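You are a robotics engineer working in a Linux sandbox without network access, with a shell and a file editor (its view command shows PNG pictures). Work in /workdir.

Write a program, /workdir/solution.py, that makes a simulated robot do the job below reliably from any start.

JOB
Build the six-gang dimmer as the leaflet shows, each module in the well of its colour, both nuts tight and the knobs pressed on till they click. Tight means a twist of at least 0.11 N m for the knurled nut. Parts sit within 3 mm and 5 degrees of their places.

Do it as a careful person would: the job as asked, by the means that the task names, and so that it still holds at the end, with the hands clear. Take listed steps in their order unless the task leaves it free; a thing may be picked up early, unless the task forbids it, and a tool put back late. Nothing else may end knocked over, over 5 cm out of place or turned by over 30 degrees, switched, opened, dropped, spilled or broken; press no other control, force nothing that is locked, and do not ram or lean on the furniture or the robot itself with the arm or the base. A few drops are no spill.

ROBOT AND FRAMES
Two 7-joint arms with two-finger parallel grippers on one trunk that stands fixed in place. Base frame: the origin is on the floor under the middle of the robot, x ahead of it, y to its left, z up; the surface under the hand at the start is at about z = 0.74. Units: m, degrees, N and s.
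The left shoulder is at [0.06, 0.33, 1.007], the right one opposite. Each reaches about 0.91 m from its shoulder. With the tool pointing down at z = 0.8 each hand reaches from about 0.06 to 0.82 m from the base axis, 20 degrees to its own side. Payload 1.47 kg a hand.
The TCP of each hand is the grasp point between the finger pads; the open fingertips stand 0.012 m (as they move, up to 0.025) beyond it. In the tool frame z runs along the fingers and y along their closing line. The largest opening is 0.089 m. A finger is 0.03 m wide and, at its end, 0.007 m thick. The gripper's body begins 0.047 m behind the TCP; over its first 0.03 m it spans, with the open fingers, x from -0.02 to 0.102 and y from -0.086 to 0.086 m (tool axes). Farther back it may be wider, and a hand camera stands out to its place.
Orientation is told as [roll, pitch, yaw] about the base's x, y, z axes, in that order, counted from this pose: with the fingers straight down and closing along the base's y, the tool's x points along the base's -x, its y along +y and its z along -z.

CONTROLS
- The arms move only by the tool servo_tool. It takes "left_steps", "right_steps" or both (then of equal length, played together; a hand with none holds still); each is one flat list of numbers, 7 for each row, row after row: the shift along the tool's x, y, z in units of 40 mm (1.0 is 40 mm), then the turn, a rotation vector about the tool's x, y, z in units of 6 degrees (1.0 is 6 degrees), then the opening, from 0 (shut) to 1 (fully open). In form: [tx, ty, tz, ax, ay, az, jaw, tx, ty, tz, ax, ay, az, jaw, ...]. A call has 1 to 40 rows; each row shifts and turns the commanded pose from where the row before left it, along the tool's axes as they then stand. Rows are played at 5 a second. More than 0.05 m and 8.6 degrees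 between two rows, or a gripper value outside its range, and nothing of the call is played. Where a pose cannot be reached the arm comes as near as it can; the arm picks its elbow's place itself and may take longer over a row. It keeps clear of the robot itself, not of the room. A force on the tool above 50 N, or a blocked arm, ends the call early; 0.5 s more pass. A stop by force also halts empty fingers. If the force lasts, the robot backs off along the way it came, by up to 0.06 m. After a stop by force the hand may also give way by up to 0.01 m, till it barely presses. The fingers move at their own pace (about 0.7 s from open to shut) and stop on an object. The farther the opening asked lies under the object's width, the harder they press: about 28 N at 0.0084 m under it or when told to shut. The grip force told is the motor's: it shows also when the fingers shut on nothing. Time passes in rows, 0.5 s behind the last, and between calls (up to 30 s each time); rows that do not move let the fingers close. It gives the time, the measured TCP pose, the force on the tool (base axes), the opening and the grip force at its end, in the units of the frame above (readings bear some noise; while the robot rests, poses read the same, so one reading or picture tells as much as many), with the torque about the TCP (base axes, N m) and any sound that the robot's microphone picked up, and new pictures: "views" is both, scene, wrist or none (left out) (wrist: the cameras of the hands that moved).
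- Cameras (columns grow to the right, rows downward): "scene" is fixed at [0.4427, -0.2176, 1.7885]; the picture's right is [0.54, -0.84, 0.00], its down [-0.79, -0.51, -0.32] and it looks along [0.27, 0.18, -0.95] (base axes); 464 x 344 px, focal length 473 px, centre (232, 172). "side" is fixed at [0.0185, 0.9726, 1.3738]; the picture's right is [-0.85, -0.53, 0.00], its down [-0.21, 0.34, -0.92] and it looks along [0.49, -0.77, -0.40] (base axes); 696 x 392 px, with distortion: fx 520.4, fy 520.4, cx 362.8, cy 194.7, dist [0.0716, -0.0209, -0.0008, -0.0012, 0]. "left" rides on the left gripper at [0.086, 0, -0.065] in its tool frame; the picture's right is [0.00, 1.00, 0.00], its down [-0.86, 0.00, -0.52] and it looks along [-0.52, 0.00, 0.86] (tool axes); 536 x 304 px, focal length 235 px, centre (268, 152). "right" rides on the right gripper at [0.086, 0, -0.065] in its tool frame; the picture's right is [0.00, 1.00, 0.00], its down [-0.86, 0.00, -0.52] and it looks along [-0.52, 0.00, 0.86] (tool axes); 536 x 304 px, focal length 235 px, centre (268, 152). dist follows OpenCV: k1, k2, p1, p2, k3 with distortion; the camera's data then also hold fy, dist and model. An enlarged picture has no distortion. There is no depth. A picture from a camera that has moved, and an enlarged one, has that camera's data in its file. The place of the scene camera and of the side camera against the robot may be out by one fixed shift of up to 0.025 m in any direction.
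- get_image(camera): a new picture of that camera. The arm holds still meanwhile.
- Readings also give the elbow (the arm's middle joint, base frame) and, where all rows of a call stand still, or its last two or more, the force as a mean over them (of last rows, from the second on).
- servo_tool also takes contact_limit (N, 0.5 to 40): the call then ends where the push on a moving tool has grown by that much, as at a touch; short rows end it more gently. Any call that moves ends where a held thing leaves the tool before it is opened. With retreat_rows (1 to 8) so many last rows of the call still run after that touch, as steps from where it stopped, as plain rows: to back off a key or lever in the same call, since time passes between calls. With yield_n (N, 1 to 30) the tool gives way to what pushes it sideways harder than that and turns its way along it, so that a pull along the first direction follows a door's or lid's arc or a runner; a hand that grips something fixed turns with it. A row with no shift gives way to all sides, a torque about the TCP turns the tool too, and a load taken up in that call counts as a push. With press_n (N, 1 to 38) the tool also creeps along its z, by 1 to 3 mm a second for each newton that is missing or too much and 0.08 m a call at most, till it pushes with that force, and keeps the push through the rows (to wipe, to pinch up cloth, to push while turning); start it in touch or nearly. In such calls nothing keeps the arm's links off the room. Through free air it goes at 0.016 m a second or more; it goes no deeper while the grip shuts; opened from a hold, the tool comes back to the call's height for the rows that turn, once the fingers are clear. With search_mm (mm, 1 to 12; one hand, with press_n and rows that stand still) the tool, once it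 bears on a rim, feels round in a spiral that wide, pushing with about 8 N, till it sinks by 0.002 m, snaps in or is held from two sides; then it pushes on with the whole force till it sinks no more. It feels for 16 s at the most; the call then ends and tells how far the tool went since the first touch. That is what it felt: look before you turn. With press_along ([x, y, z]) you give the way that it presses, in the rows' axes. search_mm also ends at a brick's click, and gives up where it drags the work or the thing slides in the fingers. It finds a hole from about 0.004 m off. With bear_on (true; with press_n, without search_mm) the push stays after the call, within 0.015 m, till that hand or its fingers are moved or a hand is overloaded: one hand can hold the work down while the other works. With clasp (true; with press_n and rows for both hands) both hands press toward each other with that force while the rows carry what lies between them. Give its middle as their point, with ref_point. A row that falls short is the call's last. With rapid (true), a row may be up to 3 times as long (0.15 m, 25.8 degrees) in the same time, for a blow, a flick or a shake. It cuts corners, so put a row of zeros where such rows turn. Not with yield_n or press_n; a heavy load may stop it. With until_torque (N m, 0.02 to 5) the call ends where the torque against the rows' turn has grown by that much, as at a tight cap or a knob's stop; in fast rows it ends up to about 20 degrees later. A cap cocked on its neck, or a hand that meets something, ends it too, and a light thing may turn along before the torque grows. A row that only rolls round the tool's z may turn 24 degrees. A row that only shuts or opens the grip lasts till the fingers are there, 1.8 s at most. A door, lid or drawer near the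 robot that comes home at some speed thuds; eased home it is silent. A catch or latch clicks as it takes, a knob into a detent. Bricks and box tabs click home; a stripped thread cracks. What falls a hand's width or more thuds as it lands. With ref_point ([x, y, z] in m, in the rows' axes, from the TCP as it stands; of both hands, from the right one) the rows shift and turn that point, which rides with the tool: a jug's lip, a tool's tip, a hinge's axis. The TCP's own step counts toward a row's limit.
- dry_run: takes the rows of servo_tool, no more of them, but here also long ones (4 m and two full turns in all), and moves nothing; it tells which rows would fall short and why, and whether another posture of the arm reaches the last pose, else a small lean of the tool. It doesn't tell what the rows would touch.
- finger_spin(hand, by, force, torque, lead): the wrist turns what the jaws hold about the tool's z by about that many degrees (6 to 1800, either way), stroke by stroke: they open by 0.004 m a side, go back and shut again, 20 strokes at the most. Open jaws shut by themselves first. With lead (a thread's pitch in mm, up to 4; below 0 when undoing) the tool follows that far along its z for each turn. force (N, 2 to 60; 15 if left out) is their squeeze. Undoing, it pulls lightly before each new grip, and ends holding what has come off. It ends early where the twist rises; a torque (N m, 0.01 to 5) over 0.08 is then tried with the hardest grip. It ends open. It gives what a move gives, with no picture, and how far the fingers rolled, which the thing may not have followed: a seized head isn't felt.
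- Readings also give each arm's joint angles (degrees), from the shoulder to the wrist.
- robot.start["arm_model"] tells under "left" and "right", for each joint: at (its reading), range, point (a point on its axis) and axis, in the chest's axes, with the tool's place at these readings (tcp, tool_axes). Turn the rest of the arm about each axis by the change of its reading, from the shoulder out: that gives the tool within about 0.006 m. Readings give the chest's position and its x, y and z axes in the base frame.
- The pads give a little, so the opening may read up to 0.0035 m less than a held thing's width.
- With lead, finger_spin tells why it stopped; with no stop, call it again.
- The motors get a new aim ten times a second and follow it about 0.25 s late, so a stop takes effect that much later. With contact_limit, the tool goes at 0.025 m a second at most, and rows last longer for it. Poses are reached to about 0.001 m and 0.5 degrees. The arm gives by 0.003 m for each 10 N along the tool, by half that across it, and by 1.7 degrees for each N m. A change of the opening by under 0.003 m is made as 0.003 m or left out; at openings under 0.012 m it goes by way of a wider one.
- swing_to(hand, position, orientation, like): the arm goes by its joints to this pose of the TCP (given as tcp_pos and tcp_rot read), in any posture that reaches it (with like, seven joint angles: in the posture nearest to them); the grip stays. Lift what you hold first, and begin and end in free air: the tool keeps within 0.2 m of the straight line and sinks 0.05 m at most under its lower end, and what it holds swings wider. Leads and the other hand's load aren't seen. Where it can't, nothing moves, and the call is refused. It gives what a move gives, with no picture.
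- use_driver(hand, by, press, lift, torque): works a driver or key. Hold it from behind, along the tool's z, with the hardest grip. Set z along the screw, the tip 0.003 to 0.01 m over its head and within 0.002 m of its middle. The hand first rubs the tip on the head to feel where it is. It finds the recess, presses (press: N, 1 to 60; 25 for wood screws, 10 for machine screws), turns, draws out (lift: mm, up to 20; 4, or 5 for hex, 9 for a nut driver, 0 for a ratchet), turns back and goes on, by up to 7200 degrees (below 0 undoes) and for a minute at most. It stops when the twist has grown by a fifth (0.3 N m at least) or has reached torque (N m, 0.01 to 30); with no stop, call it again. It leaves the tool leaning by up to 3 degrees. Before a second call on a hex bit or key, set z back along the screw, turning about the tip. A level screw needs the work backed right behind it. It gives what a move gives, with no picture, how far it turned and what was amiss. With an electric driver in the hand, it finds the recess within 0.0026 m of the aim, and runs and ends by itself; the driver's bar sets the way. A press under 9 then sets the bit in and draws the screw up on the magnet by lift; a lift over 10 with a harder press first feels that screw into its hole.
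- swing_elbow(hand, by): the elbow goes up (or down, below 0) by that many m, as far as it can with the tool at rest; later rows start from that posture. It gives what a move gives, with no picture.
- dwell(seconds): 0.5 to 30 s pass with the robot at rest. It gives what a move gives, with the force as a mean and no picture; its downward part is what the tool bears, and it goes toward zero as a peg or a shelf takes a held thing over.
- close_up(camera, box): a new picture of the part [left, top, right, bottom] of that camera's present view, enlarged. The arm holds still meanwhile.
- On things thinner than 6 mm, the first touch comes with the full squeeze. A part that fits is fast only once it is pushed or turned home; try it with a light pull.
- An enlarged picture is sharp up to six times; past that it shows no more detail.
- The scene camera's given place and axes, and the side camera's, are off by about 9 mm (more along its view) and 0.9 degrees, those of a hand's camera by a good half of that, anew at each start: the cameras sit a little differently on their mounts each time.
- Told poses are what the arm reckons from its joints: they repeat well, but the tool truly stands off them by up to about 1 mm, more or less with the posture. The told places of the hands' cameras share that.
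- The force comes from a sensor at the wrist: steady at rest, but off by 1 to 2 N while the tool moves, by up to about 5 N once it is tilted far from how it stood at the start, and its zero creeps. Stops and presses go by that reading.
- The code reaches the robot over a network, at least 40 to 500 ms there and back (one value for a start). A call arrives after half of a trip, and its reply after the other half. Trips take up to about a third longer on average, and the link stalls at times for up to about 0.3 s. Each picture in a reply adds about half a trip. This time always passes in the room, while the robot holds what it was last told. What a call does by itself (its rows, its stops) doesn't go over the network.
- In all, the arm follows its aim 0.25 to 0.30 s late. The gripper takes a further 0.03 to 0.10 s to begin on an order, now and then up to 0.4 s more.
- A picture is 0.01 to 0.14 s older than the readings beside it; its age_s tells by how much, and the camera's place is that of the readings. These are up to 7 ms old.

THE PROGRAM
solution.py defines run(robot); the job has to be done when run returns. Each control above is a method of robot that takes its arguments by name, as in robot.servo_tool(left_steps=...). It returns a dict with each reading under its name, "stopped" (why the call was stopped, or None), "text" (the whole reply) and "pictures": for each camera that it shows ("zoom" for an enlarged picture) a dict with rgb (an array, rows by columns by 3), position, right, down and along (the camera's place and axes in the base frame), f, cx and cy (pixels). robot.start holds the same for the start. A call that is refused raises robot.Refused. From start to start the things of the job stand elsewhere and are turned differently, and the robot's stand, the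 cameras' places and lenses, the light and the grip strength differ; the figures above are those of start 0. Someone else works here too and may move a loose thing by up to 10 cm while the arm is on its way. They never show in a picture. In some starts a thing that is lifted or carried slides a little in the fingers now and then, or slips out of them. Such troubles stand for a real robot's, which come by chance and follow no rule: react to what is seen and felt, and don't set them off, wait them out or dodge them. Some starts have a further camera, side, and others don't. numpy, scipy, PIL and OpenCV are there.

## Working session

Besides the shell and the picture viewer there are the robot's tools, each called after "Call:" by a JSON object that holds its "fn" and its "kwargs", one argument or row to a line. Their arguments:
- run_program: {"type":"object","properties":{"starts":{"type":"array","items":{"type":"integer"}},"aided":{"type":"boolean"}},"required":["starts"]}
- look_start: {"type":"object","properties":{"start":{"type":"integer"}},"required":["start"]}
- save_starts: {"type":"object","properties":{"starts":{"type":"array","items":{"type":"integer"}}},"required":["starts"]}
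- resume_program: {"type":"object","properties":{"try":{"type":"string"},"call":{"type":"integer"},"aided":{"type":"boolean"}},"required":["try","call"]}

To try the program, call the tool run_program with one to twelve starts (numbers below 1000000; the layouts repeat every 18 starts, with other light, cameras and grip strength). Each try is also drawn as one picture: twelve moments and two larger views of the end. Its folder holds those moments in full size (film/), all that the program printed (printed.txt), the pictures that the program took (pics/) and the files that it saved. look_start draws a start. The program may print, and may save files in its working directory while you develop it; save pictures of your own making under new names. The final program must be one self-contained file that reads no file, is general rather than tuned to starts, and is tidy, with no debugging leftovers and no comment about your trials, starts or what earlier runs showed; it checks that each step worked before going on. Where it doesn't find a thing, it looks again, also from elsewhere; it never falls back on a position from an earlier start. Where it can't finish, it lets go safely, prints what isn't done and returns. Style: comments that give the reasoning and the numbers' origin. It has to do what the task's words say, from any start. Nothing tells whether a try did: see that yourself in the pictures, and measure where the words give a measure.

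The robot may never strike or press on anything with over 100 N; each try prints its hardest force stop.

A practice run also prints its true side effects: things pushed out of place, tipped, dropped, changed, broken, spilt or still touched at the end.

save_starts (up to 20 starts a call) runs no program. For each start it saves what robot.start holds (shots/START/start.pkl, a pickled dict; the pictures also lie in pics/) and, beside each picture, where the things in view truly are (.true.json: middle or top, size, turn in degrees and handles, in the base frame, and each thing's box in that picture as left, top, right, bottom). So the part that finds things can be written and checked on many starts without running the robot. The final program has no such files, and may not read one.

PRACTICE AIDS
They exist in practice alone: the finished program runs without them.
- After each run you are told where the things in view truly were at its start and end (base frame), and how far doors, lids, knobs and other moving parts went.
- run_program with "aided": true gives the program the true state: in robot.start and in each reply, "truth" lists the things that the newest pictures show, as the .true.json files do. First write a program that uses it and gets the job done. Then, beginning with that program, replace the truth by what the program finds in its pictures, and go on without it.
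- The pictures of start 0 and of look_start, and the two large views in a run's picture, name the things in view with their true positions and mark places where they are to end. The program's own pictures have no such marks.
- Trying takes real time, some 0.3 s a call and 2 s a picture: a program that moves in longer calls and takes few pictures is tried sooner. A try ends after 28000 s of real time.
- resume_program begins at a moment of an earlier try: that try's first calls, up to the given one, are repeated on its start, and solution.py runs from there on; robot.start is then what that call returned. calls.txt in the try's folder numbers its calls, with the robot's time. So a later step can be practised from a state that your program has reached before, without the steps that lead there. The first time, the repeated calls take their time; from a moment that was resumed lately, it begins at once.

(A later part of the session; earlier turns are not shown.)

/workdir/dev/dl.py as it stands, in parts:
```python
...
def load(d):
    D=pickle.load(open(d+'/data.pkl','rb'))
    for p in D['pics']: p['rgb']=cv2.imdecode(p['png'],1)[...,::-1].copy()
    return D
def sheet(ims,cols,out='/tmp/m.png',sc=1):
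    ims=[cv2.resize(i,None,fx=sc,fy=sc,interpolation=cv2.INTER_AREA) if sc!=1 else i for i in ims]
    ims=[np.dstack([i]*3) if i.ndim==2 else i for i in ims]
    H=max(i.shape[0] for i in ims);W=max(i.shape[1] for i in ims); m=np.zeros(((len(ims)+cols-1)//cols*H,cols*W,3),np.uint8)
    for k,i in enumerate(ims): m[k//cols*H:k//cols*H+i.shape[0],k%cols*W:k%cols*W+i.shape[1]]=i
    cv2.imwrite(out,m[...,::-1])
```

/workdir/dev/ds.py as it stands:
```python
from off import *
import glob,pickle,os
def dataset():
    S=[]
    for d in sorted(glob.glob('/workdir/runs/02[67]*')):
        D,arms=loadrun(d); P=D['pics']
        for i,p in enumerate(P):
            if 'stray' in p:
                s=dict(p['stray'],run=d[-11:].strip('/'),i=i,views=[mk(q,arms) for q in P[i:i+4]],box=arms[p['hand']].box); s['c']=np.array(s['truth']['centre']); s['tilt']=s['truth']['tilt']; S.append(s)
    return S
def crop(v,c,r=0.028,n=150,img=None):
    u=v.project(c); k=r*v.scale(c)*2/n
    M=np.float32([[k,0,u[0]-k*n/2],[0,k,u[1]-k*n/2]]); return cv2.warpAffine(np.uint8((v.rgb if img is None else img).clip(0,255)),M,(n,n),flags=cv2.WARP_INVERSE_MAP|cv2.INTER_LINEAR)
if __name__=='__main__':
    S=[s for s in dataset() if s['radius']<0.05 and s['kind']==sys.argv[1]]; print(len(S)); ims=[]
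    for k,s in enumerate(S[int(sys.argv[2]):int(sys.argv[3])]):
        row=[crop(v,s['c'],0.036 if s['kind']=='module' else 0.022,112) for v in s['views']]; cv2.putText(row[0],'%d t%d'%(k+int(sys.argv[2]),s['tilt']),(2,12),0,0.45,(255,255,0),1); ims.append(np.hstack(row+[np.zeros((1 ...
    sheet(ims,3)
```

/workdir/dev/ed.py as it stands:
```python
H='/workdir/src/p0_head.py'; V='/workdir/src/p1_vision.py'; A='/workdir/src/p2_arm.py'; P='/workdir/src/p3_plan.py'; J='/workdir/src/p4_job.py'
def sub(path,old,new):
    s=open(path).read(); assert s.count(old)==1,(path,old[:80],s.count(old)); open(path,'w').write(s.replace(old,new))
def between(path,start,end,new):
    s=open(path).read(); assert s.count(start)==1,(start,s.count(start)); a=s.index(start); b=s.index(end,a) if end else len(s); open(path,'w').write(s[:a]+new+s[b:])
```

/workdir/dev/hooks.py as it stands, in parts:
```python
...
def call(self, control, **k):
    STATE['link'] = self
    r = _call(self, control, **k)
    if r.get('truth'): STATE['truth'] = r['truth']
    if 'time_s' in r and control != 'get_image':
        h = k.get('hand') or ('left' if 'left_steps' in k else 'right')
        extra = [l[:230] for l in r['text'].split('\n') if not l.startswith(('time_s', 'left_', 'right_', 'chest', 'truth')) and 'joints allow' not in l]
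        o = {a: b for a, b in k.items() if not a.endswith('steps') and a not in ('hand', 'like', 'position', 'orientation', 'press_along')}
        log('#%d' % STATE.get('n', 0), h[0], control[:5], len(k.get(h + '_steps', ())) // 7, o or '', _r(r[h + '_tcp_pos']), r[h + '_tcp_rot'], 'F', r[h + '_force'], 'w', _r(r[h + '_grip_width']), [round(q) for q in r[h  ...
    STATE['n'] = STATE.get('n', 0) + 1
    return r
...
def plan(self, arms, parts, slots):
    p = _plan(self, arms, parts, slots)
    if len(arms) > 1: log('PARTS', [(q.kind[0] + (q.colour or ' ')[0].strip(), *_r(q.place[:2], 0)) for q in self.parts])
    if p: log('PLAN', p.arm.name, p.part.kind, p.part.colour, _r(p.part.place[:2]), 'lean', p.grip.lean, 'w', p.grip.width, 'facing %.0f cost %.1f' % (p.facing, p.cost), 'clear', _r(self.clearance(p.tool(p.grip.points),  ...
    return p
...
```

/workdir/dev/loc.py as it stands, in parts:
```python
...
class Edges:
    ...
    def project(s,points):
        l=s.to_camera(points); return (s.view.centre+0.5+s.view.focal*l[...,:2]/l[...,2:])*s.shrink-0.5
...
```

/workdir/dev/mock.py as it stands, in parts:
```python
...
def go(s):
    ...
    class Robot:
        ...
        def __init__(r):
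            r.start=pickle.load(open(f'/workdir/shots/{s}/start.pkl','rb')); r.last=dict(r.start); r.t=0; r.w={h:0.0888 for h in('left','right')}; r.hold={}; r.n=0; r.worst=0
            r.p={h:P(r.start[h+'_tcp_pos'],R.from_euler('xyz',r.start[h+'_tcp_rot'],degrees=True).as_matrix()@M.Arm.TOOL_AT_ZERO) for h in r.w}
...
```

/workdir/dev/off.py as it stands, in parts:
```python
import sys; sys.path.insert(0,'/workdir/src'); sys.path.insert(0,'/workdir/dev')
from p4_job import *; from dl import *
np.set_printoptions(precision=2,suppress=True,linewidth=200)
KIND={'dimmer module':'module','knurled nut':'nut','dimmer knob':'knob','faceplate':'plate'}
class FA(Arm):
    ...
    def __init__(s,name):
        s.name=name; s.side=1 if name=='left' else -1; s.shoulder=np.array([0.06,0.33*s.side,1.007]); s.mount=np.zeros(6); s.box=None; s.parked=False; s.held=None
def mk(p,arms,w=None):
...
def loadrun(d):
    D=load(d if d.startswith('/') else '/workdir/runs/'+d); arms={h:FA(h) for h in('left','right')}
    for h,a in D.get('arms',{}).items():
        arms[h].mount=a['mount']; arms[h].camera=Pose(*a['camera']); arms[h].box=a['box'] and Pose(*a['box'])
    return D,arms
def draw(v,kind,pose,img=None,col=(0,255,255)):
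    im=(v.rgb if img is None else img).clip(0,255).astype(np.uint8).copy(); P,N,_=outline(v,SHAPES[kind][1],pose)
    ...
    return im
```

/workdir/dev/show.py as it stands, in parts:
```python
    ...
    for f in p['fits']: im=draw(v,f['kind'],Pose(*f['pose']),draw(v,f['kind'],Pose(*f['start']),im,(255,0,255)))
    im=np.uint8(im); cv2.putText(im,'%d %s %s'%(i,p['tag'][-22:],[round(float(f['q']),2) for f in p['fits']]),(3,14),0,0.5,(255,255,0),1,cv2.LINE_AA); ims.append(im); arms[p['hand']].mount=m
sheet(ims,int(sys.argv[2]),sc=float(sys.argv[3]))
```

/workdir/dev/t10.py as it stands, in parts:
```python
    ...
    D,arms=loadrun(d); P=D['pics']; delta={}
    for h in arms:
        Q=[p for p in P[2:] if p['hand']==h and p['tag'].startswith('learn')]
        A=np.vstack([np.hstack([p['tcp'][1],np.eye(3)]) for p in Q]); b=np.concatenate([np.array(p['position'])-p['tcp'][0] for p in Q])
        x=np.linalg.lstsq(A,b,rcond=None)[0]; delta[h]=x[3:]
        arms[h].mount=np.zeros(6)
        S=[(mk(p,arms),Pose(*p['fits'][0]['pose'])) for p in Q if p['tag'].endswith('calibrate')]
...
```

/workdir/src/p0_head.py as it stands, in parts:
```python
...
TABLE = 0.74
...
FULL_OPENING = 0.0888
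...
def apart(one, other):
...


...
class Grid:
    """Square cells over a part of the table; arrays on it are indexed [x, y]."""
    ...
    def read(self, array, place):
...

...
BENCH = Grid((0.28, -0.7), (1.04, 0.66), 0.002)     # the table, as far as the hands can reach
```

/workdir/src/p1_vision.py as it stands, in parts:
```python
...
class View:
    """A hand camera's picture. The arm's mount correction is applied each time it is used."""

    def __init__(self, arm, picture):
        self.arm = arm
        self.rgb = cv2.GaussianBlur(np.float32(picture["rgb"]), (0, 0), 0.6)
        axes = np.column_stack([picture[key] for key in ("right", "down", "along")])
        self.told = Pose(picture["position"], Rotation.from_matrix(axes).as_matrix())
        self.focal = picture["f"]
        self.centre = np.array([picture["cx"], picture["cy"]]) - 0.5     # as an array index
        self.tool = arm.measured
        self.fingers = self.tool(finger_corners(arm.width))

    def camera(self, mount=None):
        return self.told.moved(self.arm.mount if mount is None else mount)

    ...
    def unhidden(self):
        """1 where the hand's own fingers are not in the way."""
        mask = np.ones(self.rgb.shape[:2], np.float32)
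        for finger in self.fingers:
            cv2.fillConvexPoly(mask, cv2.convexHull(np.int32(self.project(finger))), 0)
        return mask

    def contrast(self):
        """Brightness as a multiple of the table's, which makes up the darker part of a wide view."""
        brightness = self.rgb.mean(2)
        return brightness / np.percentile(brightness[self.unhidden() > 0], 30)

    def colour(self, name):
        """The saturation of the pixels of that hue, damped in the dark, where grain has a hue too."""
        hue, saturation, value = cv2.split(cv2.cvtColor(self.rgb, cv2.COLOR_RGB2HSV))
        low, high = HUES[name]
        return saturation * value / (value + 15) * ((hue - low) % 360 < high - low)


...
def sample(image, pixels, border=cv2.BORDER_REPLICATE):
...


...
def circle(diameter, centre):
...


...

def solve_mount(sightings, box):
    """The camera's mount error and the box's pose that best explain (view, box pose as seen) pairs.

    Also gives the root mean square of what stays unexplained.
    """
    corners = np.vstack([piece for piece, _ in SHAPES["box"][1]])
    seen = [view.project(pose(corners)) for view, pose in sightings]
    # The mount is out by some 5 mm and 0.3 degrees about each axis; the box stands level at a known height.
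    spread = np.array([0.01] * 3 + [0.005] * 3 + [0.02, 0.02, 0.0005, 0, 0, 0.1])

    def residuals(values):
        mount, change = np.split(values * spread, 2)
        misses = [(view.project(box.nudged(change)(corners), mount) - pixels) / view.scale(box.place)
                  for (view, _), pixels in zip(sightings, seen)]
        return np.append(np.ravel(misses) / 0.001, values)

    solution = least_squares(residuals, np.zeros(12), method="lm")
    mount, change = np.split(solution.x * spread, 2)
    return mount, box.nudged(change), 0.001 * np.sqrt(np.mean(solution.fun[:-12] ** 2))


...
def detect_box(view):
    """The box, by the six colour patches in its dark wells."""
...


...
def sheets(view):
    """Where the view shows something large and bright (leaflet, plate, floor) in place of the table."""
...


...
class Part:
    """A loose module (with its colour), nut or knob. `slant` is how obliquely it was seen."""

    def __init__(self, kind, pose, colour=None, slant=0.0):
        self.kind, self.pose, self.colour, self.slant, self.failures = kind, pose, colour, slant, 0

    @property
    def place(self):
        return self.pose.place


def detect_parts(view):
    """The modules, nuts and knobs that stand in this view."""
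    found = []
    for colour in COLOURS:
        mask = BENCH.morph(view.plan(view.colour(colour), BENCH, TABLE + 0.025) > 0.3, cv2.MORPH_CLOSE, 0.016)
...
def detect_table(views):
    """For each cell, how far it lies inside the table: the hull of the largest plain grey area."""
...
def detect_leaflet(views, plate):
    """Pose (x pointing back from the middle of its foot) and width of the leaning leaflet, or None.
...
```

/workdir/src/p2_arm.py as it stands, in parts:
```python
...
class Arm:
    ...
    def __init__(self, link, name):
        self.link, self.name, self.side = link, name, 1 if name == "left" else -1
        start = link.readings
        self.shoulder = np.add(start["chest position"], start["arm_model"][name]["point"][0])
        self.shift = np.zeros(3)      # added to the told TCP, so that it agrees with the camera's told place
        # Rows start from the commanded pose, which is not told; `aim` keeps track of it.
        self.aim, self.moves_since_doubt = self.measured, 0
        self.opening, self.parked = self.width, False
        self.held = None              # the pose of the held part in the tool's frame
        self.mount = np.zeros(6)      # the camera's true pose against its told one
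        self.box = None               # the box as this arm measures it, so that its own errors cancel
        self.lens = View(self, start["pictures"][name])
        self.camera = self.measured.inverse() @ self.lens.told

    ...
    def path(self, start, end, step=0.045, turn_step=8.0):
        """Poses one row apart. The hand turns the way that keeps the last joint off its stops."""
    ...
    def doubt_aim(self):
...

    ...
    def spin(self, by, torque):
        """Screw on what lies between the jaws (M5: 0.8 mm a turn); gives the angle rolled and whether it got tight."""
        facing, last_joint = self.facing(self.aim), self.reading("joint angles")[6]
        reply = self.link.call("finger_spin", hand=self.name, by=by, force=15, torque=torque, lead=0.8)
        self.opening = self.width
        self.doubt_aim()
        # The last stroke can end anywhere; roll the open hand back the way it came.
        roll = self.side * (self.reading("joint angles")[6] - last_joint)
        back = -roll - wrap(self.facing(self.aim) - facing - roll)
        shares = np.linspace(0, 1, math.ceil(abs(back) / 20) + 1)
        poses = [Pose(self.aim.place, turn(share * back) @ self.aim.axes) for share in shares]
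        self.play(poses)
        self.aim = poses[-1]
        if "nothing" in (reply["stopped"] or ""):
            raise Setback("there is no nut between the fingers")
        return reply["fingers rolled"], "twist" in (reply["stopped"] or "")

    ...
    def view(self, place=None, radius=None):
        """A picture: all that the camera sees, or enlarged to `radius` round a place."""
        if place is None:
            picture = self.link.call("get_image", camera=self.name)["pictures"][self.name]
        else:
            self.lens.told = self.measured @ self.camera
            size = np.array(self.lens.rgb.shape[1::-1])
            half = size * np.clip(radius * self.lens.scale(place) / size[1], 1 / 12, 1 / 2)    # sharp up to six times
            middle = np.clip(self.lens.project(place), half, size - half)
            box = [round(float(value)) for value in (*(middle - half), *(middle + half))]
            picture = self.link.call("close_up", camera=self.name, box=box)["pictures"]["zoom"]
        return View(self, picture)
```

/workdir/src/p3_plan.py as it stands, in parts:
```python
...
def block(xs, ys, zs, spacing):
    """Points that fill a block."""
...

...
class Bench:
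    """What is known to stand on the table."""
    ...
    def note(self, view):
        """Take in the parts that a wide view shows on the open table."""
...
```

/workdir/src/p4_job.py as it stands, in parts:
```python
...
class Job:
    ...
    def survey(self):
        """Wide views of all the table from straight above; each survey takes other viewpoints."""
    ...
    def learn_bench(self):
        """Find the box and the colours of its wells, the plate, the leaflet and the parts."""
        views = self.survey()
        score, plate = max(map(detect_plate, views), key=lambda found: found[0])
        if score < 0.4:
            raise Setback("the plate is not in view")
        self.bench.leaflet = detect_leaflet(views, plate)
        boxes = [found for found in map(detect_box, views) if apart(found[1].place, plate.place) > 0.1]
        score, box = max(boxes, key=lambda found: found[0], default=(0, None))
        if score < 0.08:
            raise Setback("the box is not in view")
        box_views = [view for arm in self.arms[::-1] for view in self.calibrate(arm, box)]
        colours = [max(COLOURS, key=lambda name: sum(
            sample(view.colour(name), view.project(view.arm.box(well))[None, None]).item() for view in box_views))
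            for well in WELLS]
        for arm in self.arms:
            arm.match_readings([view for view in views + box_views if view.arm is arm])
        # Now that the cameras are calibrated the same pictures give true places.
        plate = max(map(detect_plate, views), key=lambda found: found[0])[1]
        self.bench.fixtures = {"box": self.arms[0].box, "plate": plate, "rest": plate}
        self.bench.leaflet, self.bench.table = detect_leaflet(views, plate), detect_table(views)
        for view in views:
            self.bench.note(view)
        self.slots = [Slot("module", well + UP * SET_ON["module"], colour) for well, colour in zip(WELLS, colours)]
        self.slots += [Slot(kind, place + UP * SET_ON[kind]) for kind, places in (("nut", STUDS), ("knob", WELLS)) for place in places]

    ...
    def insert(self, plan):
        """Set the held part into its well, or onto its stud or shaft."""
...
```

View /tmp/m.png

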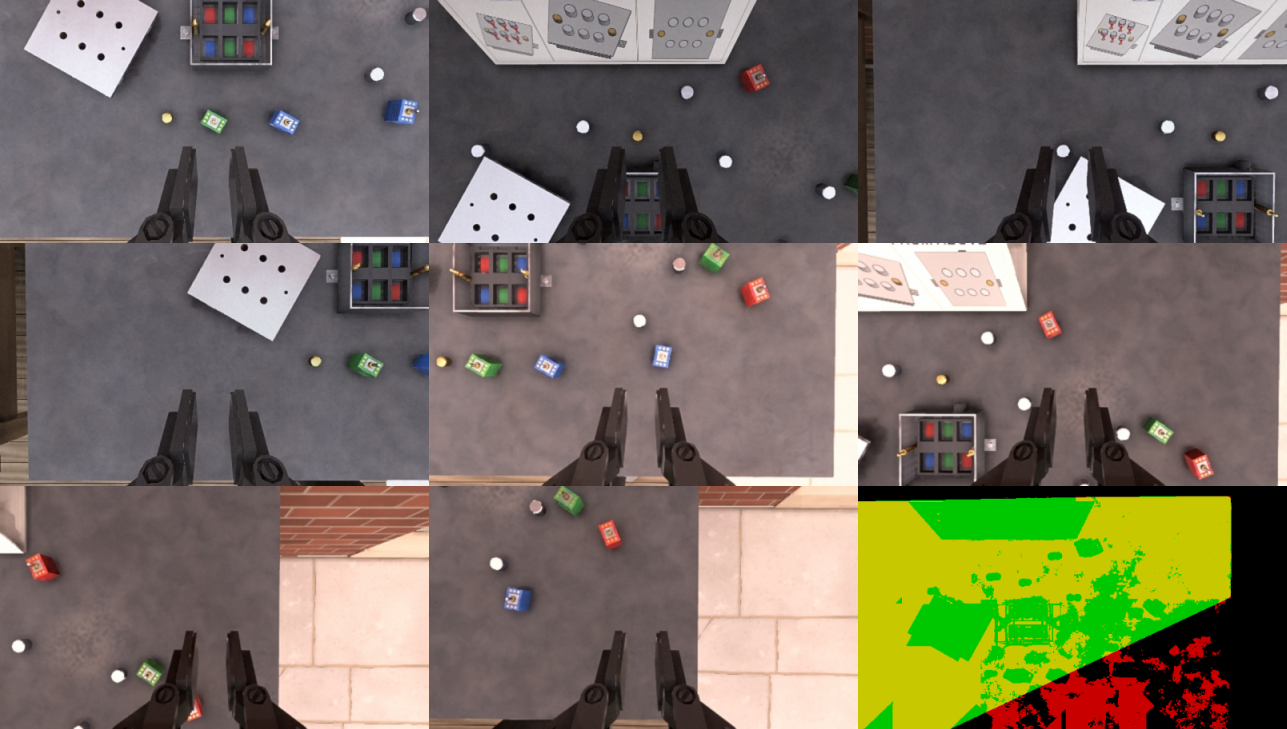

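Call:
{"fn": "save_starts", "kwargs": {
  "starts": [200,201,202,203,204,205,206,207,208,209,210,211,212,213,214,215,216,217,218,219]
}}

```text
shots/200: start.pkl, pics/000_scene.true.json, pics/000_right.true.json, pics/000_left.true.json, pics/000_side.true.json
shots/201: start.pkl, pics/000_scene.true.json, pics/000_right.true.json, pics/000_left.true.json, pics/000_side.true.json
shots/202: start.pkl, pics/000_scene.true.json, pics/000_right.true.json, pics/000_left.true.json, pics/000_side.true.json
shots/203: start.pkl, pics/000_scene.true.json, pics/000_right.true.json, pics/000_left.true.json, pics/000_side.true.json
shots/204: start.pkl, pics/000_scene.true.json, pics/000_right.true.json, pics/000_left.true.json, pics/000_side.true.json
shots/205: start.pkl, pics/000_scene.true.json, pics/000_right.true.json, pics/000_left.true.json, pics/000_side.true.json
shots/206: start.pkl, pics/000_scene.true.json, pics/000_right.true.json, pics/000_left.true.json, pics/000_side.true.json
shots/207: start.pkl, pics/000_scene.true.json, pics/000_right.true.json, pics/000_left.true.json, pics/000_side.true.json
shots/208: start.pkl, pics/000_scene.true.json, pics/000_right.true.json, pics/000_left.true.json, pics/000_side.true.json
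shots/209: start.pkl, pics/000_scene.true.json, pics/000_right.true.json, pics/000_left.true.json, pics/000_side.true.json
shots/210: start.pkl, pics/000_scene.true.json, pics/000_right.true.json, pics/000_left.true.json, pics/000_side.true.json
shots/211: start.pkl, pics/000_scene.true.json, pics/000_right.true.json, pics/000_left.true.json, pics/000_side.true.json
shots/212: start.pkl, pics/000_scene.true.json, pics/000_right.true.json, pics/000_left.true.json, pics/000_side.true.json
shots/213: start.pkl, pics/000_scene.true.json, pics/000_right.true.json, pics/000_left.true.json, pics/000_side.true.json
shots/214: start.pkl, pics/000_scene.true.json, pics/000_right.true.json, pics/000_left.true.json, pics/000_side.true.json
shots/215: start.pkl, pics/000_scene.true.json, pics/000_right.true.json, pics/000_left.true.json, pics/000_side.true.json
shots/216: start.pkl, pics/000_scene.true.json, pics/000_right.true.json, pics/000_left.true.json, pics/000_side.true.json
shots/217: start.pkl, pics/000_scene.true.json, pics/000_right.true.json, pics/000_left.true.json, pics/000_side.true.json
shots/218: start.pkl, pics/000_scene.true.json, pics/000_right.true.json, pics/000_left.true.json, pics/000_side.true.json
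shots/219: start.pkl, pics/000_scene.true.json, pics/000_right.true.json, pics/000_left.true.json, pics/000_side.true.json
```

Call:
{"fn": "save_starts", "kwargs": {
  "starts": [220,221,222,223,224,225,226,227,228,229,230,231,232,233,234,235,236,237,238,239]
}}

```text
shots/220: start.pkl, pics/000_scene.true.json, pics/000_right.true.json, pics/000_left.true.json, pics/000_side.true.json
shots/221: start.pkl, pics/000_scene.true.json, pics/000_right.true.json, pics/000_left.true.json, pics/000_side.true.json
shots/222: start.pkl, pics/000_scene.true.json, pics/000_right.true.json, pics/000_left.true.json, pics/000_side.true.json
shots/223: start.pkl, pics/000_scene.true.json, pics/000_right.true.json, pics/000_left.true.json, pics/000_side.true.json
shots/224: start.pkl, pics/000_scene.true.json, pics/000_right.true.json, pics/000_left.true.json, pics/000_side.true.json
shots/225: start.pkl, pics/000_scene.true.json, pics/000_right.true.json, pics/000_left.true.json, pics/000_side.true.json
shots/226: start.pkl, pics/000_scene.true.json, pics/000_right.true.json, pics/000_left.true.json, pics/000_side.true.json
shots/227: start.pkl, pics/000_scene.true.json, pics/000_right.true.json, pics/000_left.true.json, pics/000_side.true.json
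shots/228: start.pkl, pics/000_scene.true.json, pics/000_right.true.json, pics/000_left.true.json, pics/000_side.true.json
shots/229: start.pkl, pics/000_scene.true.json, pics/000_right.true.json, pics/000_left.true.json, pics/000_side.true.json
shots/230: start.pkl, pics/000_scene.true.json, pics/000_right.true.json, pics/000_left.true.json, pics/000_side.true.json
shots/231: start.pkl, pics/000_scene.true.json, pics/000_right.true.json, pics/000_left.true.json, pics/000_side.true.json
shots/232: start.pkl, pics/000_scene.true.json, pics/000_right.true.json, pics/000_left.true.json, pics/000_side.true.json
shots/233: start.pkl, pics/000_scene.true.json, pics/000_right.true.json, pics/000_left.true.json, pics/000_side.true.json
shots/234: start.pkl, pics/000_scene.true.json, pics/000_right.true.json, pics/000_left.true.json, pics/000_side.true.json
shots/235: start.pkl, pics/000_scene.true.json, pics/000_right.true.json, pics/000_left.true.json, pics/000_side.true.json
shots/236: start.pkl, pics/000_scene.true.json, pics/000_right.true.json, pics/000_left.true.json, pics/000_side.true.json
shots/237: start.pkl, pics/000_scene.true.json, pics/000_right.true.json, pics/000_left.true.json, pics/000_side.true.json
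shots/238: start.pkl, pics/000_scene.true.json, pics/000_right.true.json, pics/000_left.true.json, pics/000_side.true.json
shots/239: start.pkl, pics/000_scene.true.json, pics/000_right.true.json, pics/000_left.true.json, pics/000_side.true.json
```

Call:
{"fn": "save_starts", "kwargs": {
  "starts": [240,241,242,243,244,245,246,247,248,249,250,251,252,253,254,255,256,257,258,259]
}}

```text
shots/240: start.pkl, pics/000_scene.true.json, pics/000_right.true.json, pics/000_left.true.json, pics/000_side.true.json
shots/241: start.pkl, pics/000_scene.true.json, pics/000_right.true.json, pics/000_left.true.json, pics/000_side.true.json
shots/242: start.pkl, pics/000_scene.true.json, pics/000_right.true.json, pics/000_left.true.json, pics/000_side.true.json
shots/243: start.pkl, pics/000_scene.true.json, pics/000_right.true.json, pics/000_left.true.json, pics/000_side.true.json
shots/244: start.pkl, pics/000_scene.true.json, pics/000_right.true.json, pics/000_left.true.json, pics/000_side.true.json
shots/245: start.pkl, pics/000_scene.true.json, pics/000_right.true.json, pics/000_left.true.json, pics/000_side.true.json
shots/246: start.pkl, pics/000_scene.true.json, pics/000_right.true.json, pics/000_left.true.json, pics/000_side.true.json
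shots/247: start.pkl, pics/000_scene.true.json, pics/000_right.true.json, pics/000_left.true.json, pics/000_side.true.json
shots/248: start.pkl, pics/000_scene.true.json, pics/000_right.true.json, pics/000_left.true.json, pics/000_side.true.json
shots/249: start.pkl, pics/000_scene.true.json, pics/000_right.true.json, pics/000_left.true.json, pics/000_side.true.json
shots/250: start.pkl, pics/000_scene.true.json, pics/000_right.true.json, pics/000_left.true.json, pics/000_side.true.json
shots/251: start.pkl, pics/000_scene.true.json, pics/000_right.true.json, pics/000_left.true.json, pics/000_side.true.json
shots/252: start.pkl, pics/000_scene.true.json, pics/000_right.true.json, pics/000_left.true.json, pics/000_side.true.json
shots/253: start.pkl, pics/000_scene.true.json, pics/000_right.true.json, pics/000_left.true.json, pics/000_side.true.json
shots/254: start.pkl, pics/000_scene.true.json, pics/000_right.true.json, pics/000_left.true.json, pics/000_side.true.json
shots/255: start.pkl, pics/000_scene.true.json, pics/000_right.true.json, pics/000_left.true.json, pics/000_side.true.json
shots/256: start.pkl, pics/000_scene.true.json, pics/000_right.true.json, pics/000_left.true.json, pics/000_side.true.json
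shots/257: start.pkl, pics/000_scene.true.json, pics/000_right.true.json, pics/000_left.true.json, pics/000_side.true.json
shots/258: start.pkl, pics/000_scene.true.json, pics/000_right.true.json, pics/000_left.true.json, pics/000_side.true.json
shots/259: start.pkl, pics/000_scene.true.json, pics/000_right.true.json, pics/000_left.true.json, pics/000_side.true.json
```

Call:
{"fn": "save_starts", "kwargs": {
  "starts": [260,261,262,263,264,265,266,267,268,269,270,271,272,273,274,275,276,277,278,279]
}}

```text
shots/260: start.pkl, pics/000_scene.true.json, pics/000_right.true.json, pics/000_left.true.json, pics/000_side.true.json
shots/261: start.pkl, pics/000_scene.true.json, pics/000_right.true.json, pics/000_left.true.json, pics/000_side.true.json
shots/262: start.pkl, pics/000_scene.true.json, pics/000_right.true.json, pics/000_left.true.json, pics/000_side.true.json
shots/263: start.pkl, pics/000_scene.true.json, pics/000_right.true.json, pics/000_left.true.json, pics/000_side.true.json
shots/264: start.pkl, pics/000_scene.true.json, pics/000_right.true.json, pics/000_left.true.json, pics/000_side.true.json
shots/265: start.pkl, pics/000_scene.true.json, pics/000_right.true.json, pics/000_left.true.json, pics/000_side.true.json
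shots/266: start.pkl, pics/000_scene.true.json, pics/000_right.true.json, pics/000_left.true.json, pics/000_side.true.json
shots/267: start.pkl, pics/000_scene.true.json, pics/000_right.true.json, pics/000_left.true.json, pics/000_side.true.json
shots/268: start.pkl, pics/000_scene.true.json, pics/000_right.true.json, pics/000_left.true.json, pics/000_side.true.json
shots/269: start.pkl, pics/000_scene.true.json, pics/000_right.true.json, pics/000_left.true.json, pics/000_side.true.json
shots/270: start.pkl, pics/000_scene.true.json, pics/000_right.true.json, pics/000_left.true.json, pics/000_side.true.json
shots/271: start.pkl, pics/000_scene.true.json, pics/000_right.true.json, pics/000_left.true.json, pics/000_side.true.json
shots/272: start.pkl, pics/000_scene.true.json, pics/000_right.true.json, pics/000_left.true.json, pics/000_side.true.json
shots/273: start.pkl, pics/000_scene.true.json, pics/000_right.true.json, pics/000_left.true.json, pics/000_side.true.json
shots/274: start.pkl, pics/000_scene.true.json, pics/000_right.true.json, pics/000_left.true.json, pics/000_side.true.json
shots/275: start.pkl, pics/000_scene.true.json, pics/000_right.true.json, pics/000_left.true.json, pics/000_side.true.json
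shots/276: start.pkl, pics/000_scene.true.json, pics/000_right.true.json, pics/000_left.true.json, pics/000_side.true.json
shots/277: start.pkl, pics/000_scene.true.json, pics/000_right.true.json, pics/000_left.true.json, pics/000_side.true.json
shots/278: start.pkl, pics/000_scene.true.json, pics/000_right.true.json, pics/000_left.true.json, pics/000_side.true.json
shots/279: start.pkl, pics/000_scene.true.json, pics/000_right.true.json, pics/000_left.true.json, pics/000_side.true.json
```

```bash
cd /workdir/dev; cat > t13.py <<'E'
from off import *
import os
rows=[]
for d in sorted(glob.glob('/workdir/shots/*'),key=lambda s:int(s.split('/')[-1])):
    S=pickle.load(open(d+'/start.pkl','rb'))
    for h in('left','right'):
        p=S['pictures'][h]; im=np.float32(p['rgb'])
        ax=np.column_stack([p[k] for k in('right','down','along')]); P=block((0.42,0.8),(-0.3,0.3),(TABLE,TABLE),0.01); l=(P-p['position'])@ax; u=np.array([p['cx'],p['cy']])+p['f']*l[:,:2]/l[:,2:]
        ok=(u>0).all(1)&(u<(535,303)).all(1); c=np.median(im[u[ok,1].astype(int),u[ok,0].astype(int)],0)
        g=im.mean(2); noise=np.median(abs(g-cv2.medianBlur(g,3))[u[ok,1].astype(int),u[ok,0].astype(int)])
        sharp=np.percentile(abs(cv2.Laplacian(cv2.GaussianBlur(g,(0,0),0.6),cv2.CV_32F)),99.5)/np.percentile(abs(cv2.Laplacian(cv2.GaussianBlur(g,(0,0),2),cv2.CV_32F)),99.5)
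        rows.append((int(d.split('/')[-1]),h,c,c.mean(),c[0]/c[1],c[2]/c[1],noise/c.mean(),sharp,p['f'],p['rgb'],(g>250).mean()))
ims=[]
for k,name in((3,'level'),(4,'r/g'),(5,'b/g'),(6,'noise'),(7,'sharp'),(8,'f'),(10,'burnt')):
    R=sorted(rows,key=lambda r:r[k]); print(name,[(r[0],r[1][0],round(float(r[k]),3)) for r in R[:3]+R[len(R)//2:len(R)//2+1]+R[-3:]])
    if k<8:
      for r in(R[0],R[-1]): im=r[9].copy(); cv2.putText(im,'%d %s %s'%(r[0],r[1],name),(3,20),0,0.7,(255,255,0),2); ims.append(im)
sheet(ims,4,sc=0.6)
E
python t13.py
```

```text
level [(4, 'r', 58.0), (16, 'r', 65.667), (274, 'r', 67.667), (250, 'r', 118.0), (216, 'l', 146.667), (123456, 'l', 146.667), (261, 'r', 163.333)]
r/g [(241, 'l', 0.935), (230, 'l', 0.968), (242, 'l', 0.968), (13, 'r', 1.066), (263, 'l', 1.126), (270, 'l', 1.138), (272, 'l', 1.184)]
b/g [(272, 'l', 0.976), (6, 'r', 0.985), (270, 'l', 0.991), (262, 'l', 1.04), (250, 'l', 1.124), (1001, 'l', 1.124), (241, 'l', 1.13)]
noise [(246, 'r', 0.0), (261, 'r', 0.002), (216, 'l', 0.002), (7, 'r', 0.005), (272, 'r', 0.013), (208, 'r', 0.013), (16, 'r', 0.015)]
sharp [(232, 'l', 3.339), (246, 'r', 3.425), (236, 'l', 3.494), (278, 'r', 6.158), (123456, 'r', 10.759), (5002, 'r', 10.78), (223, 'l', 11.087)]
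f [(0, 'l', 235.3), (0, 'r', 235.3), (1, 'l', 235.3), (232, 'l', 235.3), (77777, 'r', 235.3), (123456, 'l', 235.3), (123456, 'r', 235.3)]
burnt [(3, 'l', 0.0), (4, 'r', 0.0), (5, 'r', 0.0), (260, 'l', 0.022), (261, 'r', 0.077), (240, 'r', 0.085), (251, 'r', 0.097)]
```

View /tmp/m.png

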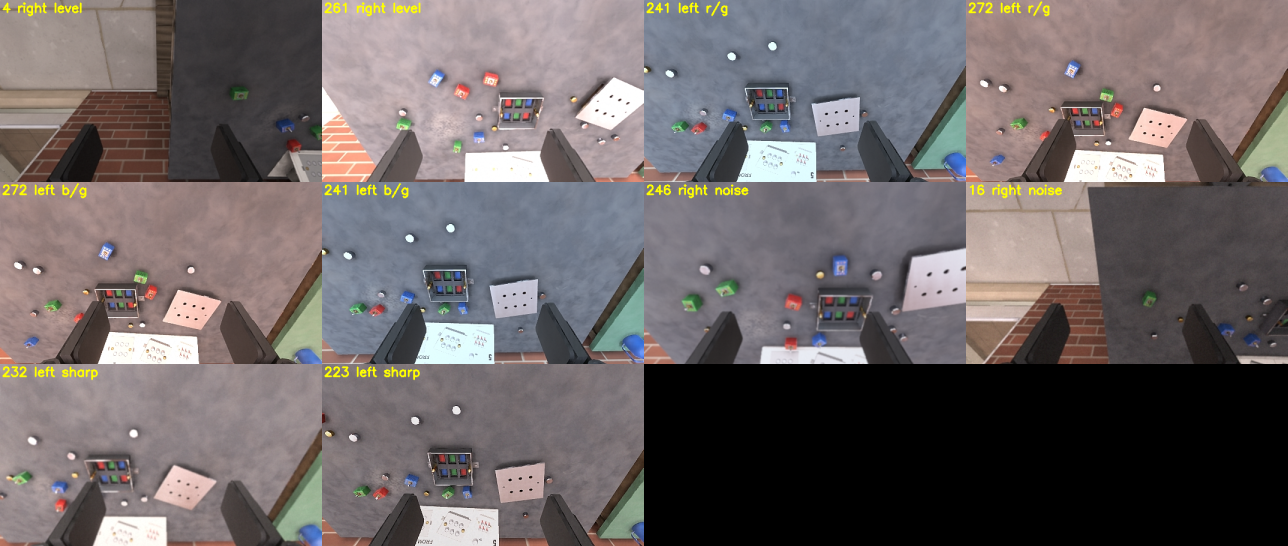

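```bash
cd /workdir; python - <<'E'
import sys; sys.path.insert(0,'dev')
from ed import *
sub(A,"self.opening, self.parked = self.width, False","self.opening, self.parked = min(self.width, FULL_OPENING), False")
sub(A,"        self.opening = self.width\n        self.doubt_aim()","        self.opening = min(self.width, FULL_OPENING)\n        self.doubt_aim()")
sub(A,"        self.box = None               #","        self.balance = np.ones(3)     # the gains that take the colour cast out of its pictures\n        self.box = None               #")
sub(V,'''"""A hand camera's picture. The arm's mount correction is applied each time it is used."""''','''"""A hand camera's picture. The arm's corrections for mount and colour are applied each time it is used."""''')
sub(V,'self.rgb = cv2.GaussianBlur(np.float32(picture["rgb"]), (0, 0), 0.6)','self.raw = cv2.GaussianBlur(np.float32(picture["rgb"]), (0, 0), 0.6)')
sub(V,'''    def camera(self, mount=None):''','''    @property
    def white(self):
        return 255 * self.arm.balance.min()

    @property
    def rgb(self):
        return np.float32(np.minimum(self.raw * self.arm.balance, self.white))     # what is burnt out stays white

    def camera(self, mount=None):''')
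sub(V,"mask = np.ones(self.rgb.shape[:2], np.float32)","mask = np.ones(self.raw.shape[:2], np.float32)")
between(V,"    def contrast(self):","    def colour(self, name):",'''    def contrast(self):
        """Brightness with the table, the darker part of a wide view, at 1, and white at 2 or more."""
        brightness = self.rgb.mean(2)
        table = np.percentile(brightness[self.unhidden() > 0], 30)
        return 1 + (brightness - table) / min(table, max(self.white - table, 30))

''')
sub(V,"def solve_mount(sightings, box):",'''def white_balance(views):
    """The gains that make the table grey; it fills most of the area right before the robot."""
    points = Grid((0.4, -0.35), (0.8, 0.35), 0.01).points(TABLE)
    colours = np.vstack([sample(view.raw, view.project(points))[sample(view.unhidden(), view.project(points), cv2.BORDER_CONSTANT) > 0.99]
                         for view in views])
    shares = np.median(colours / (colours.mean(1, keepdims=True) + 1), 0)
    return shares.mean() / shares


def solve_mount(sightings, box):''')
sub(A,"self.lens.rgb.shape","self.lens.raw.shape")
sub(J,'''        views = self.survey()
        score, plate''','''        views = self.survey()
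        for arm in self.arms:
            arm.balance = white_balance([view for view in views if view.arm is arm])
        score, plate''')
sub('dev/off.py',"s.mount=np.zeros(6); s.box=None","s.mount=np.zeros(6); s.balance=np.ones(3); s.box=None")
sub('dev/off.py',"    return D,arms\n","    for h in arms:\n        V=[mk(p,arms) for p in D['pics'] if 'survey' in p['tag'] and p['hand']==h][:4]\n        if V: arms[h].balance=white_balance(V)\n    return D,arms\n")
E
cat > dev/t14.py <<'E'
"""first survey of each run against the truth at the start"""
from off import *
import os,json
LAY={}
for n in range(18):
    T={}
    for d in glob.glob('/workdir/shots/*'):
        if int(d.split('/')[-1])%18==n:
            for f in glob.glob(d+'/pics/*.true.json'):
                j=json.load(open(f)); j=j if isinstance(j,list) else j.get('things',j)
                for t in j:
                    if t['name'] in KIND: T[tuple(np.round(t['centre'][:2],2))]=t
            break
    LAY[n]=list(T.values())
for d in sorted(sum([glob.glob('/workdir/runs/'+a+'*') for a in sys.argv[1:]],[])):
    D,arms=loadrun(d); P=D['pics']; n=int(d.split('start')[-1])
    V=[mk(p,arms) for p in P if 'survey' in p['tag']][:8]
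    if len(V)<8 or not arms['left'].box: continue
    b=Bench(); s,plate=max(map(detect_plate,V),key=lambda f:f[0]); b.fixtures={'box':arms['left'].box,'plate':plate,'rest':plate}
    b.leaflet,b.table=detect_leaflet(V,plate),detect_table(V)
    for v in V: b.note(v)
    T=[t for t in LAY[n%18] if t['name']!='faceplate']
    miss=[(KIND[t['name']],t['centre'][:2]) for t in T if not any(p.kind==KIND[t['name']] and apart(p.place,t['centre'])<0.008 for p in b.parts)]
    extra=[(p.kind,np.round(p.place[:2],3).tolist()) for p in b.parts if not any(p.kind==KIND[t['name']] and apart(p.place,t['centre'])<0.008 for t in T)]
    print(d[14:],'plate %.2f box %.2f'%(s,max(detect_box(v)[0] for v in V)),'table %.2f'%((b.table>0).mean()),'leaf',b.leaflet and (np.round(b.leaflet[0].place[:2],2),round(b.leaflet[1],2)),'lvl',[int(np.percentile(v.rgb.mean(2),30)) for v in V[::4]],len(b.parts),'MISS',miss,'EXTRA',extra)
E
cd dev; python t14.py 028 027 026 025 024
```

```text
024_start0 plate 2.01 box 0.17 table 0.91 leaf (array([0.86, 0.02]), np.float64(0.42)) lvl [118, 122] 13 MISS [('nut', [0.457, 0.05])] EXTRA []
024_start12 plate 1.94 box 0.16 table 0.92 leaf (array([ 0.87, -0.09]), np.float64(0.41)) lvl [93, 100] 15 MISS [('knob', [0.668, 0.134])] EXTRA [('knob', [0.664, 0.126]), ('knob', [0.658, -0.13])]
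024_start2 plate 1.69 box 0.16 table 0.89 leaf (array([0.87, 0.03]), np.float64(0.42)) lvl [127, 127] 14 MISS [] EXTRA []
024_start8 plate 1.75 box 0.17 table 0.83 leaf (array([0.86, 0.08]), np.float64(0.41)) lvl [130, 119] 14 MISS [] EXTRA []
025_start1 plate 1.96 box 0.17 table 0.90 leaf (array([0.87, 0.02]), np.float64(0.42)) lvl [119, 140] 14 MISS [] EXTRA []
025_start10 plate 1.91 box 0.17 table 0.91 leaf (array([0.85, 0.1 ]), np.float64(0.42)) lvl [106, 122] 14 MISS [] EXTRA []
025_start11 plate 1.84 box 0.17 table 0.91 leaf (array([ 0.92, -0.02]), np.float64(0.42)) lvl [88, 86] 22 MISS [('module', [0.641, -0.296]), ('module', [0.708, -0.179]), ('module', [0.713, -0.511]), ('module', [0.746, -0.27]), ('module', [0.728, 0.103]), ('nut', [0.678, -0.235]), ('knob', [0.818, -0.183]), ('knob', [0.625, -0.212]), ('knob', [0.631, 0.145])] EXTRA [('module', [0.726, -0.16]), ('knob', [0.81, -0.178]), ('module', [0.745, 0.12]), ('module', [0.623, -0.298]), ('nut', [0.285, 0.121]), ('nut', [0.596, -0.442]), ('knob', [0.614, -0.216]), ('module', [0.683, -0.477]), ('module', [0.756, -0.258]), ('nut', [0.606, -0.416]), ('knob', [0.648, 0.174]), ('nut', [0.69, -0.214]), ('knob', [0.82, -0.096]), ('knob', [0.838, -0.174]), ('module', [0.654, -0.301]), ('nut', [0.288, -0.123]), ('knob', [0.646, -0.212])]
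025_start13 plate 1.67 box 0.17 table 0.84 leaf (array([0.86, 0.16]), np.float64(0.41)) lvl [100, 122] 13 MISS [('nut', [0.69, 0.001])] EXTRA []
025_start14 plate 1.80 box 0.17 table 0.84 leaf (array([0.81, 0.02]), np.float64(0.42)) lvl [112, 101] 13 MISS [('nut', [0.626, 0.248])] EXTRA []
025_start15 plate 1.63 box 0.17 table 0.90 leaf (array([ 0.86, -0.01]), np.float64(0.42)) lvl [86, 129] 14 MISS [] EXTRA []
025_start17 plate 1.77 box 0.17 table 0.84 leaf (array([0.87, 0.18]), np.float64(0.42)) lvl [128, 107] 13 MISS [('nut', [0.452, 0.234])] EXTRA []
025_start4 plate 1.70 box 0.17 table 0.90 leaf (array([0.87, 0.06]), np.float64(0.42)) lvl [115, 78] 14 MISS [] EXTRA []
025_start5 plate 1.70 box 0.17 table 0.90 leaf (array([ 0.86, -0.01]), np.float64(0.42)) lvl [125, 113] 13 MISS [('module', [0.673, -0.274])] EXTRA []
025_start6 plate 1.68 box 0.17 table 0.89 leaf (array([ 0.84, -0.03]), np.float64(0.42)) lvl [108, 112] 14 MISS [] EXTRA []
025_start7 plate 2.03 box 0.17 table 0.82 leaf (array([0.84, 0.09]), np.float64(0.41)) lvl [136, 132] 12 MISS [('module', [0.671, -0.038]), ('knob', [0.673, 0.476])] EXTRA []
025_start9 plate 1.74 box 0.17 table 0.89 leaf (array([0.86, 0.03]), np.float64(0.42)) lvl [107, 129] 14 MISS [] EXTRA []
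026_start0 plate 1.96 box 0.17 table 0.90 leaf (array([0.86, 0.02]), np.float64(0.42)) lvl [118, 121] 13 MISS [('nut', [0.457, 0.05])] EXTRA []
026_start16 plate 1.69 box 0.17 table 0.90 leaf (array([ 0.87, -0.1 ]), np.float64(0.41)) lvl [120, 90] 13 MISS [('module', [0.67, -0.283])] EXTRA []
026_start3 plate 1.70 box 0.17 table 0.88 leaf (array([0.87, 0.13]), np.float64(0.42)) lvl [112, 124] 13 MISS [] EXTRA []
026_start8 plate 1.74 box 0.17 table 0.83 leaf (array([0.86, 0.08]), np.float64(0.41)) lvl [130, 119] 14 MISS [] EXTRA []
027_start11 plate 1.81 box 0.16 table 0.91 leaf (array([ 0.9 , -0.02]), np.float64(0.42)) lvl [88, 85] 13 MISS [('knob', [0.631, 0.145])] EXTRA []
027_start12 plate 1.94 box 0.17 table 0.92 leaf (array([ 0.87, -0.09]), np.float64(0.41)) lvl [93, 98] 14 MISS [] EXTRA []
027_start2 plate 1.66 box 0.16 table 0.89 leaf (array([0.87, 0.03]), np.float64(0.42)) lvl [127, 128] 14 MISS [] EXTRA []
027_start6 plate 1.62 box 0.17 table 0.89 leaf (array([ 0.84, -0.02]), np.float64(0.42)) lvl [108, 112] 14 MISS [] EXTRA []
028_start100 plate 1.70 box 0.17 table 0.89 leaf (array([0.85, 0.1 ]), np.float64(0.42)) lvl [99, 115] 14 MISS [] EXTRA []
028_start102 plate 1.69 box 0.16 table 0.90 leaf (array([ 0.87, -0.09]), np.float64(0.41)) lvl [94, 103] 14 MISS [] EXTRA []
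028_start103 plate 1.64 box 0.17 table 0.84 leaf (array([0.87, 0.16]), np.float64(0.41)) lvl [91, 117] 13 MISS [('nut', [0.69, 0.001])] EXTRA []
028_start104 plate 1.57 box 0.17 table 0.83 leaf (array([0.81, 0.02]), np.float64(0.42)) lvl [88, 105] 12 MISS [('nut', [0.626, 0.248]), ('knob', [0.687, -0.271])] EXTRA []
028_start105 plate 1.88 box 0.17 table 0.89 leaf (array([ 0.86, -0.01]), np.float64(0.41)) lvl [83, 113] 14 MISS [] EXTRA []
028_start107 plate 1.52 box 0.17 table 0.83 leaf (array([0.87, 0.18]), np.float64(0.42)) lvl [104, 120] 14 MISS [] EXTRA []
028_start108 plate 1.99 box 0.17 table 0.90 leaf (array([0.86, 0.02]), np.float64(0.42)) lvl [114, 101] 14 MISS [] EXTRA []
028_start109 plate 1.77 box 0.17 table 0.90 leaf (array([0.87, 0.02]), np.float64(0.42)) lvl [120, 142] 14 MISS [] EXTRA []
```

```bash
cd /workdir/dev; cat > t15.py <<'E'
from ds import *
ims=[]
for a in sys.argv[1:]:
    r,x,y=a.split(','); D,arms=loadrun(r); c=np.array([float(x),float(y),0.75])
    V=[mk(p,arms) for p in D['pics'] if 'survey' in p['tag']][:8]; row=[]
    for v in V:
        u=v.project(c); cam=v.camera().place
        if (u>-10).all() and (u<(546,314)).all():
            im=crop(v,c,0.05,120); f=[p for p in detect_parts(v) if apart(p.place,c)<0.02]
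            cv2.putText(im,'%.1f %s'%(apart(c,cam)/(cam[2]-TABLE),f[0].kind if f else ''),(2,12),0,0.4,(255,255,0),1); row.append(im)
    ims.append(np.hstack(row))
sheet(ims,2)
E
python t15.py 026_start0,0.457,0.05 028_start103,0.69,0.001 028_start104,0.626,0.248 028_start104,0.687,-0.271 025_start17,0.452,0.234 025_start5,0.673,-0.274 025_start7,0.671,-0.038 025_start7,0.673,0.476 026_start16,0.67,-0.283 027_start11,0.631,0.145 024_start12,0.668,0.134
```

```text
(no output)
```

View /tmp/m.png

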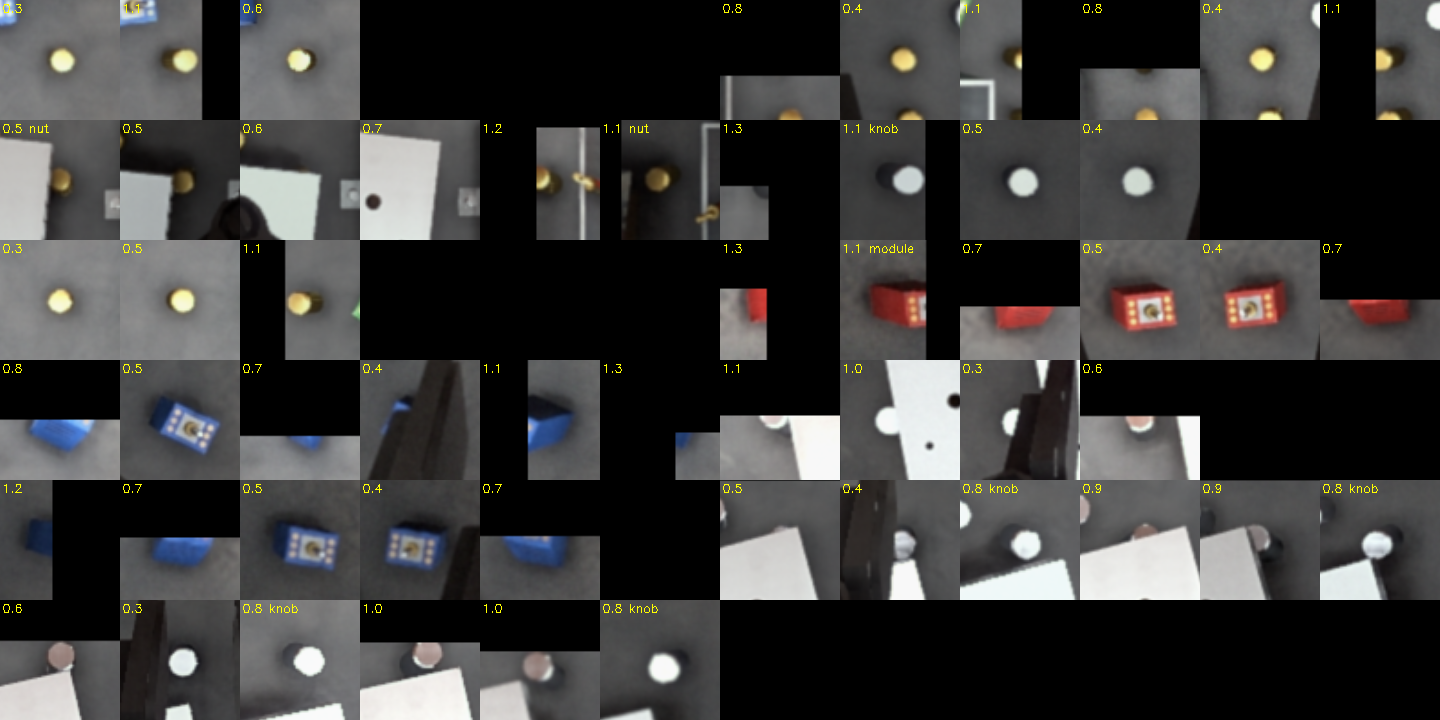

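```bash
cd /workdir/dev; cat > t16.py <<'E'
from ds import *
ims=[]
for a in sys.argv[1:]:
    r,x,y=a.split(','); D,arms=loadrun(r); c=np.array([float(x),float(y),0.75])
    V=[mk(p,arms) for p in D['pics'] if 'survey' in p['tag']][:8]
    v=min((v for v in V if (v.project(c)>10).all() and (v.project(c)<(526,294)).all()),key=lambda v:apart(v.camera().place,c))
    print(a,BENCH.read(sheets(v),c),BENCH.read(view_ok:=v.plan(v.unhidden(), BENCH, TABLE + 0.015),c))
    m=np.uint8(v.plan(v.rgb,BENCH,TABLE)); m[sheets(v),0]=255; m[v.plan(v.unhidden(), BENCH, TABLE + 0.015)<0.99,2]=120
    i=np.round((c[:2]-BENCH.low)/BENCH.cell).astype(int); cv2.circle(m,(int(i[1]),int(i[0])),14,(0,255,0),1); ims.append(m[::-1,::-1])
sheet(ims,3,sc=0.65)
E
python t16.py 026_start0,0.457,0.05 028_start103,0.69,0.001 028_start104,0.687,-0.271 025_start17,0.452,0.234 025_start5,0.673,-0.274 025_start7,0.671,-0.038
```

```text
026_start0,0.457,0.05 False 1.0
028_start103,0.69,0.001 False 1.0
028_start104,0.687,-0.271 False 0.33398438
025_start17,0.452,0.234 False 1.0
025_start5,0.673,-0.274 False 0.0
025_start7,0.671,-0.038 False 0.0
```

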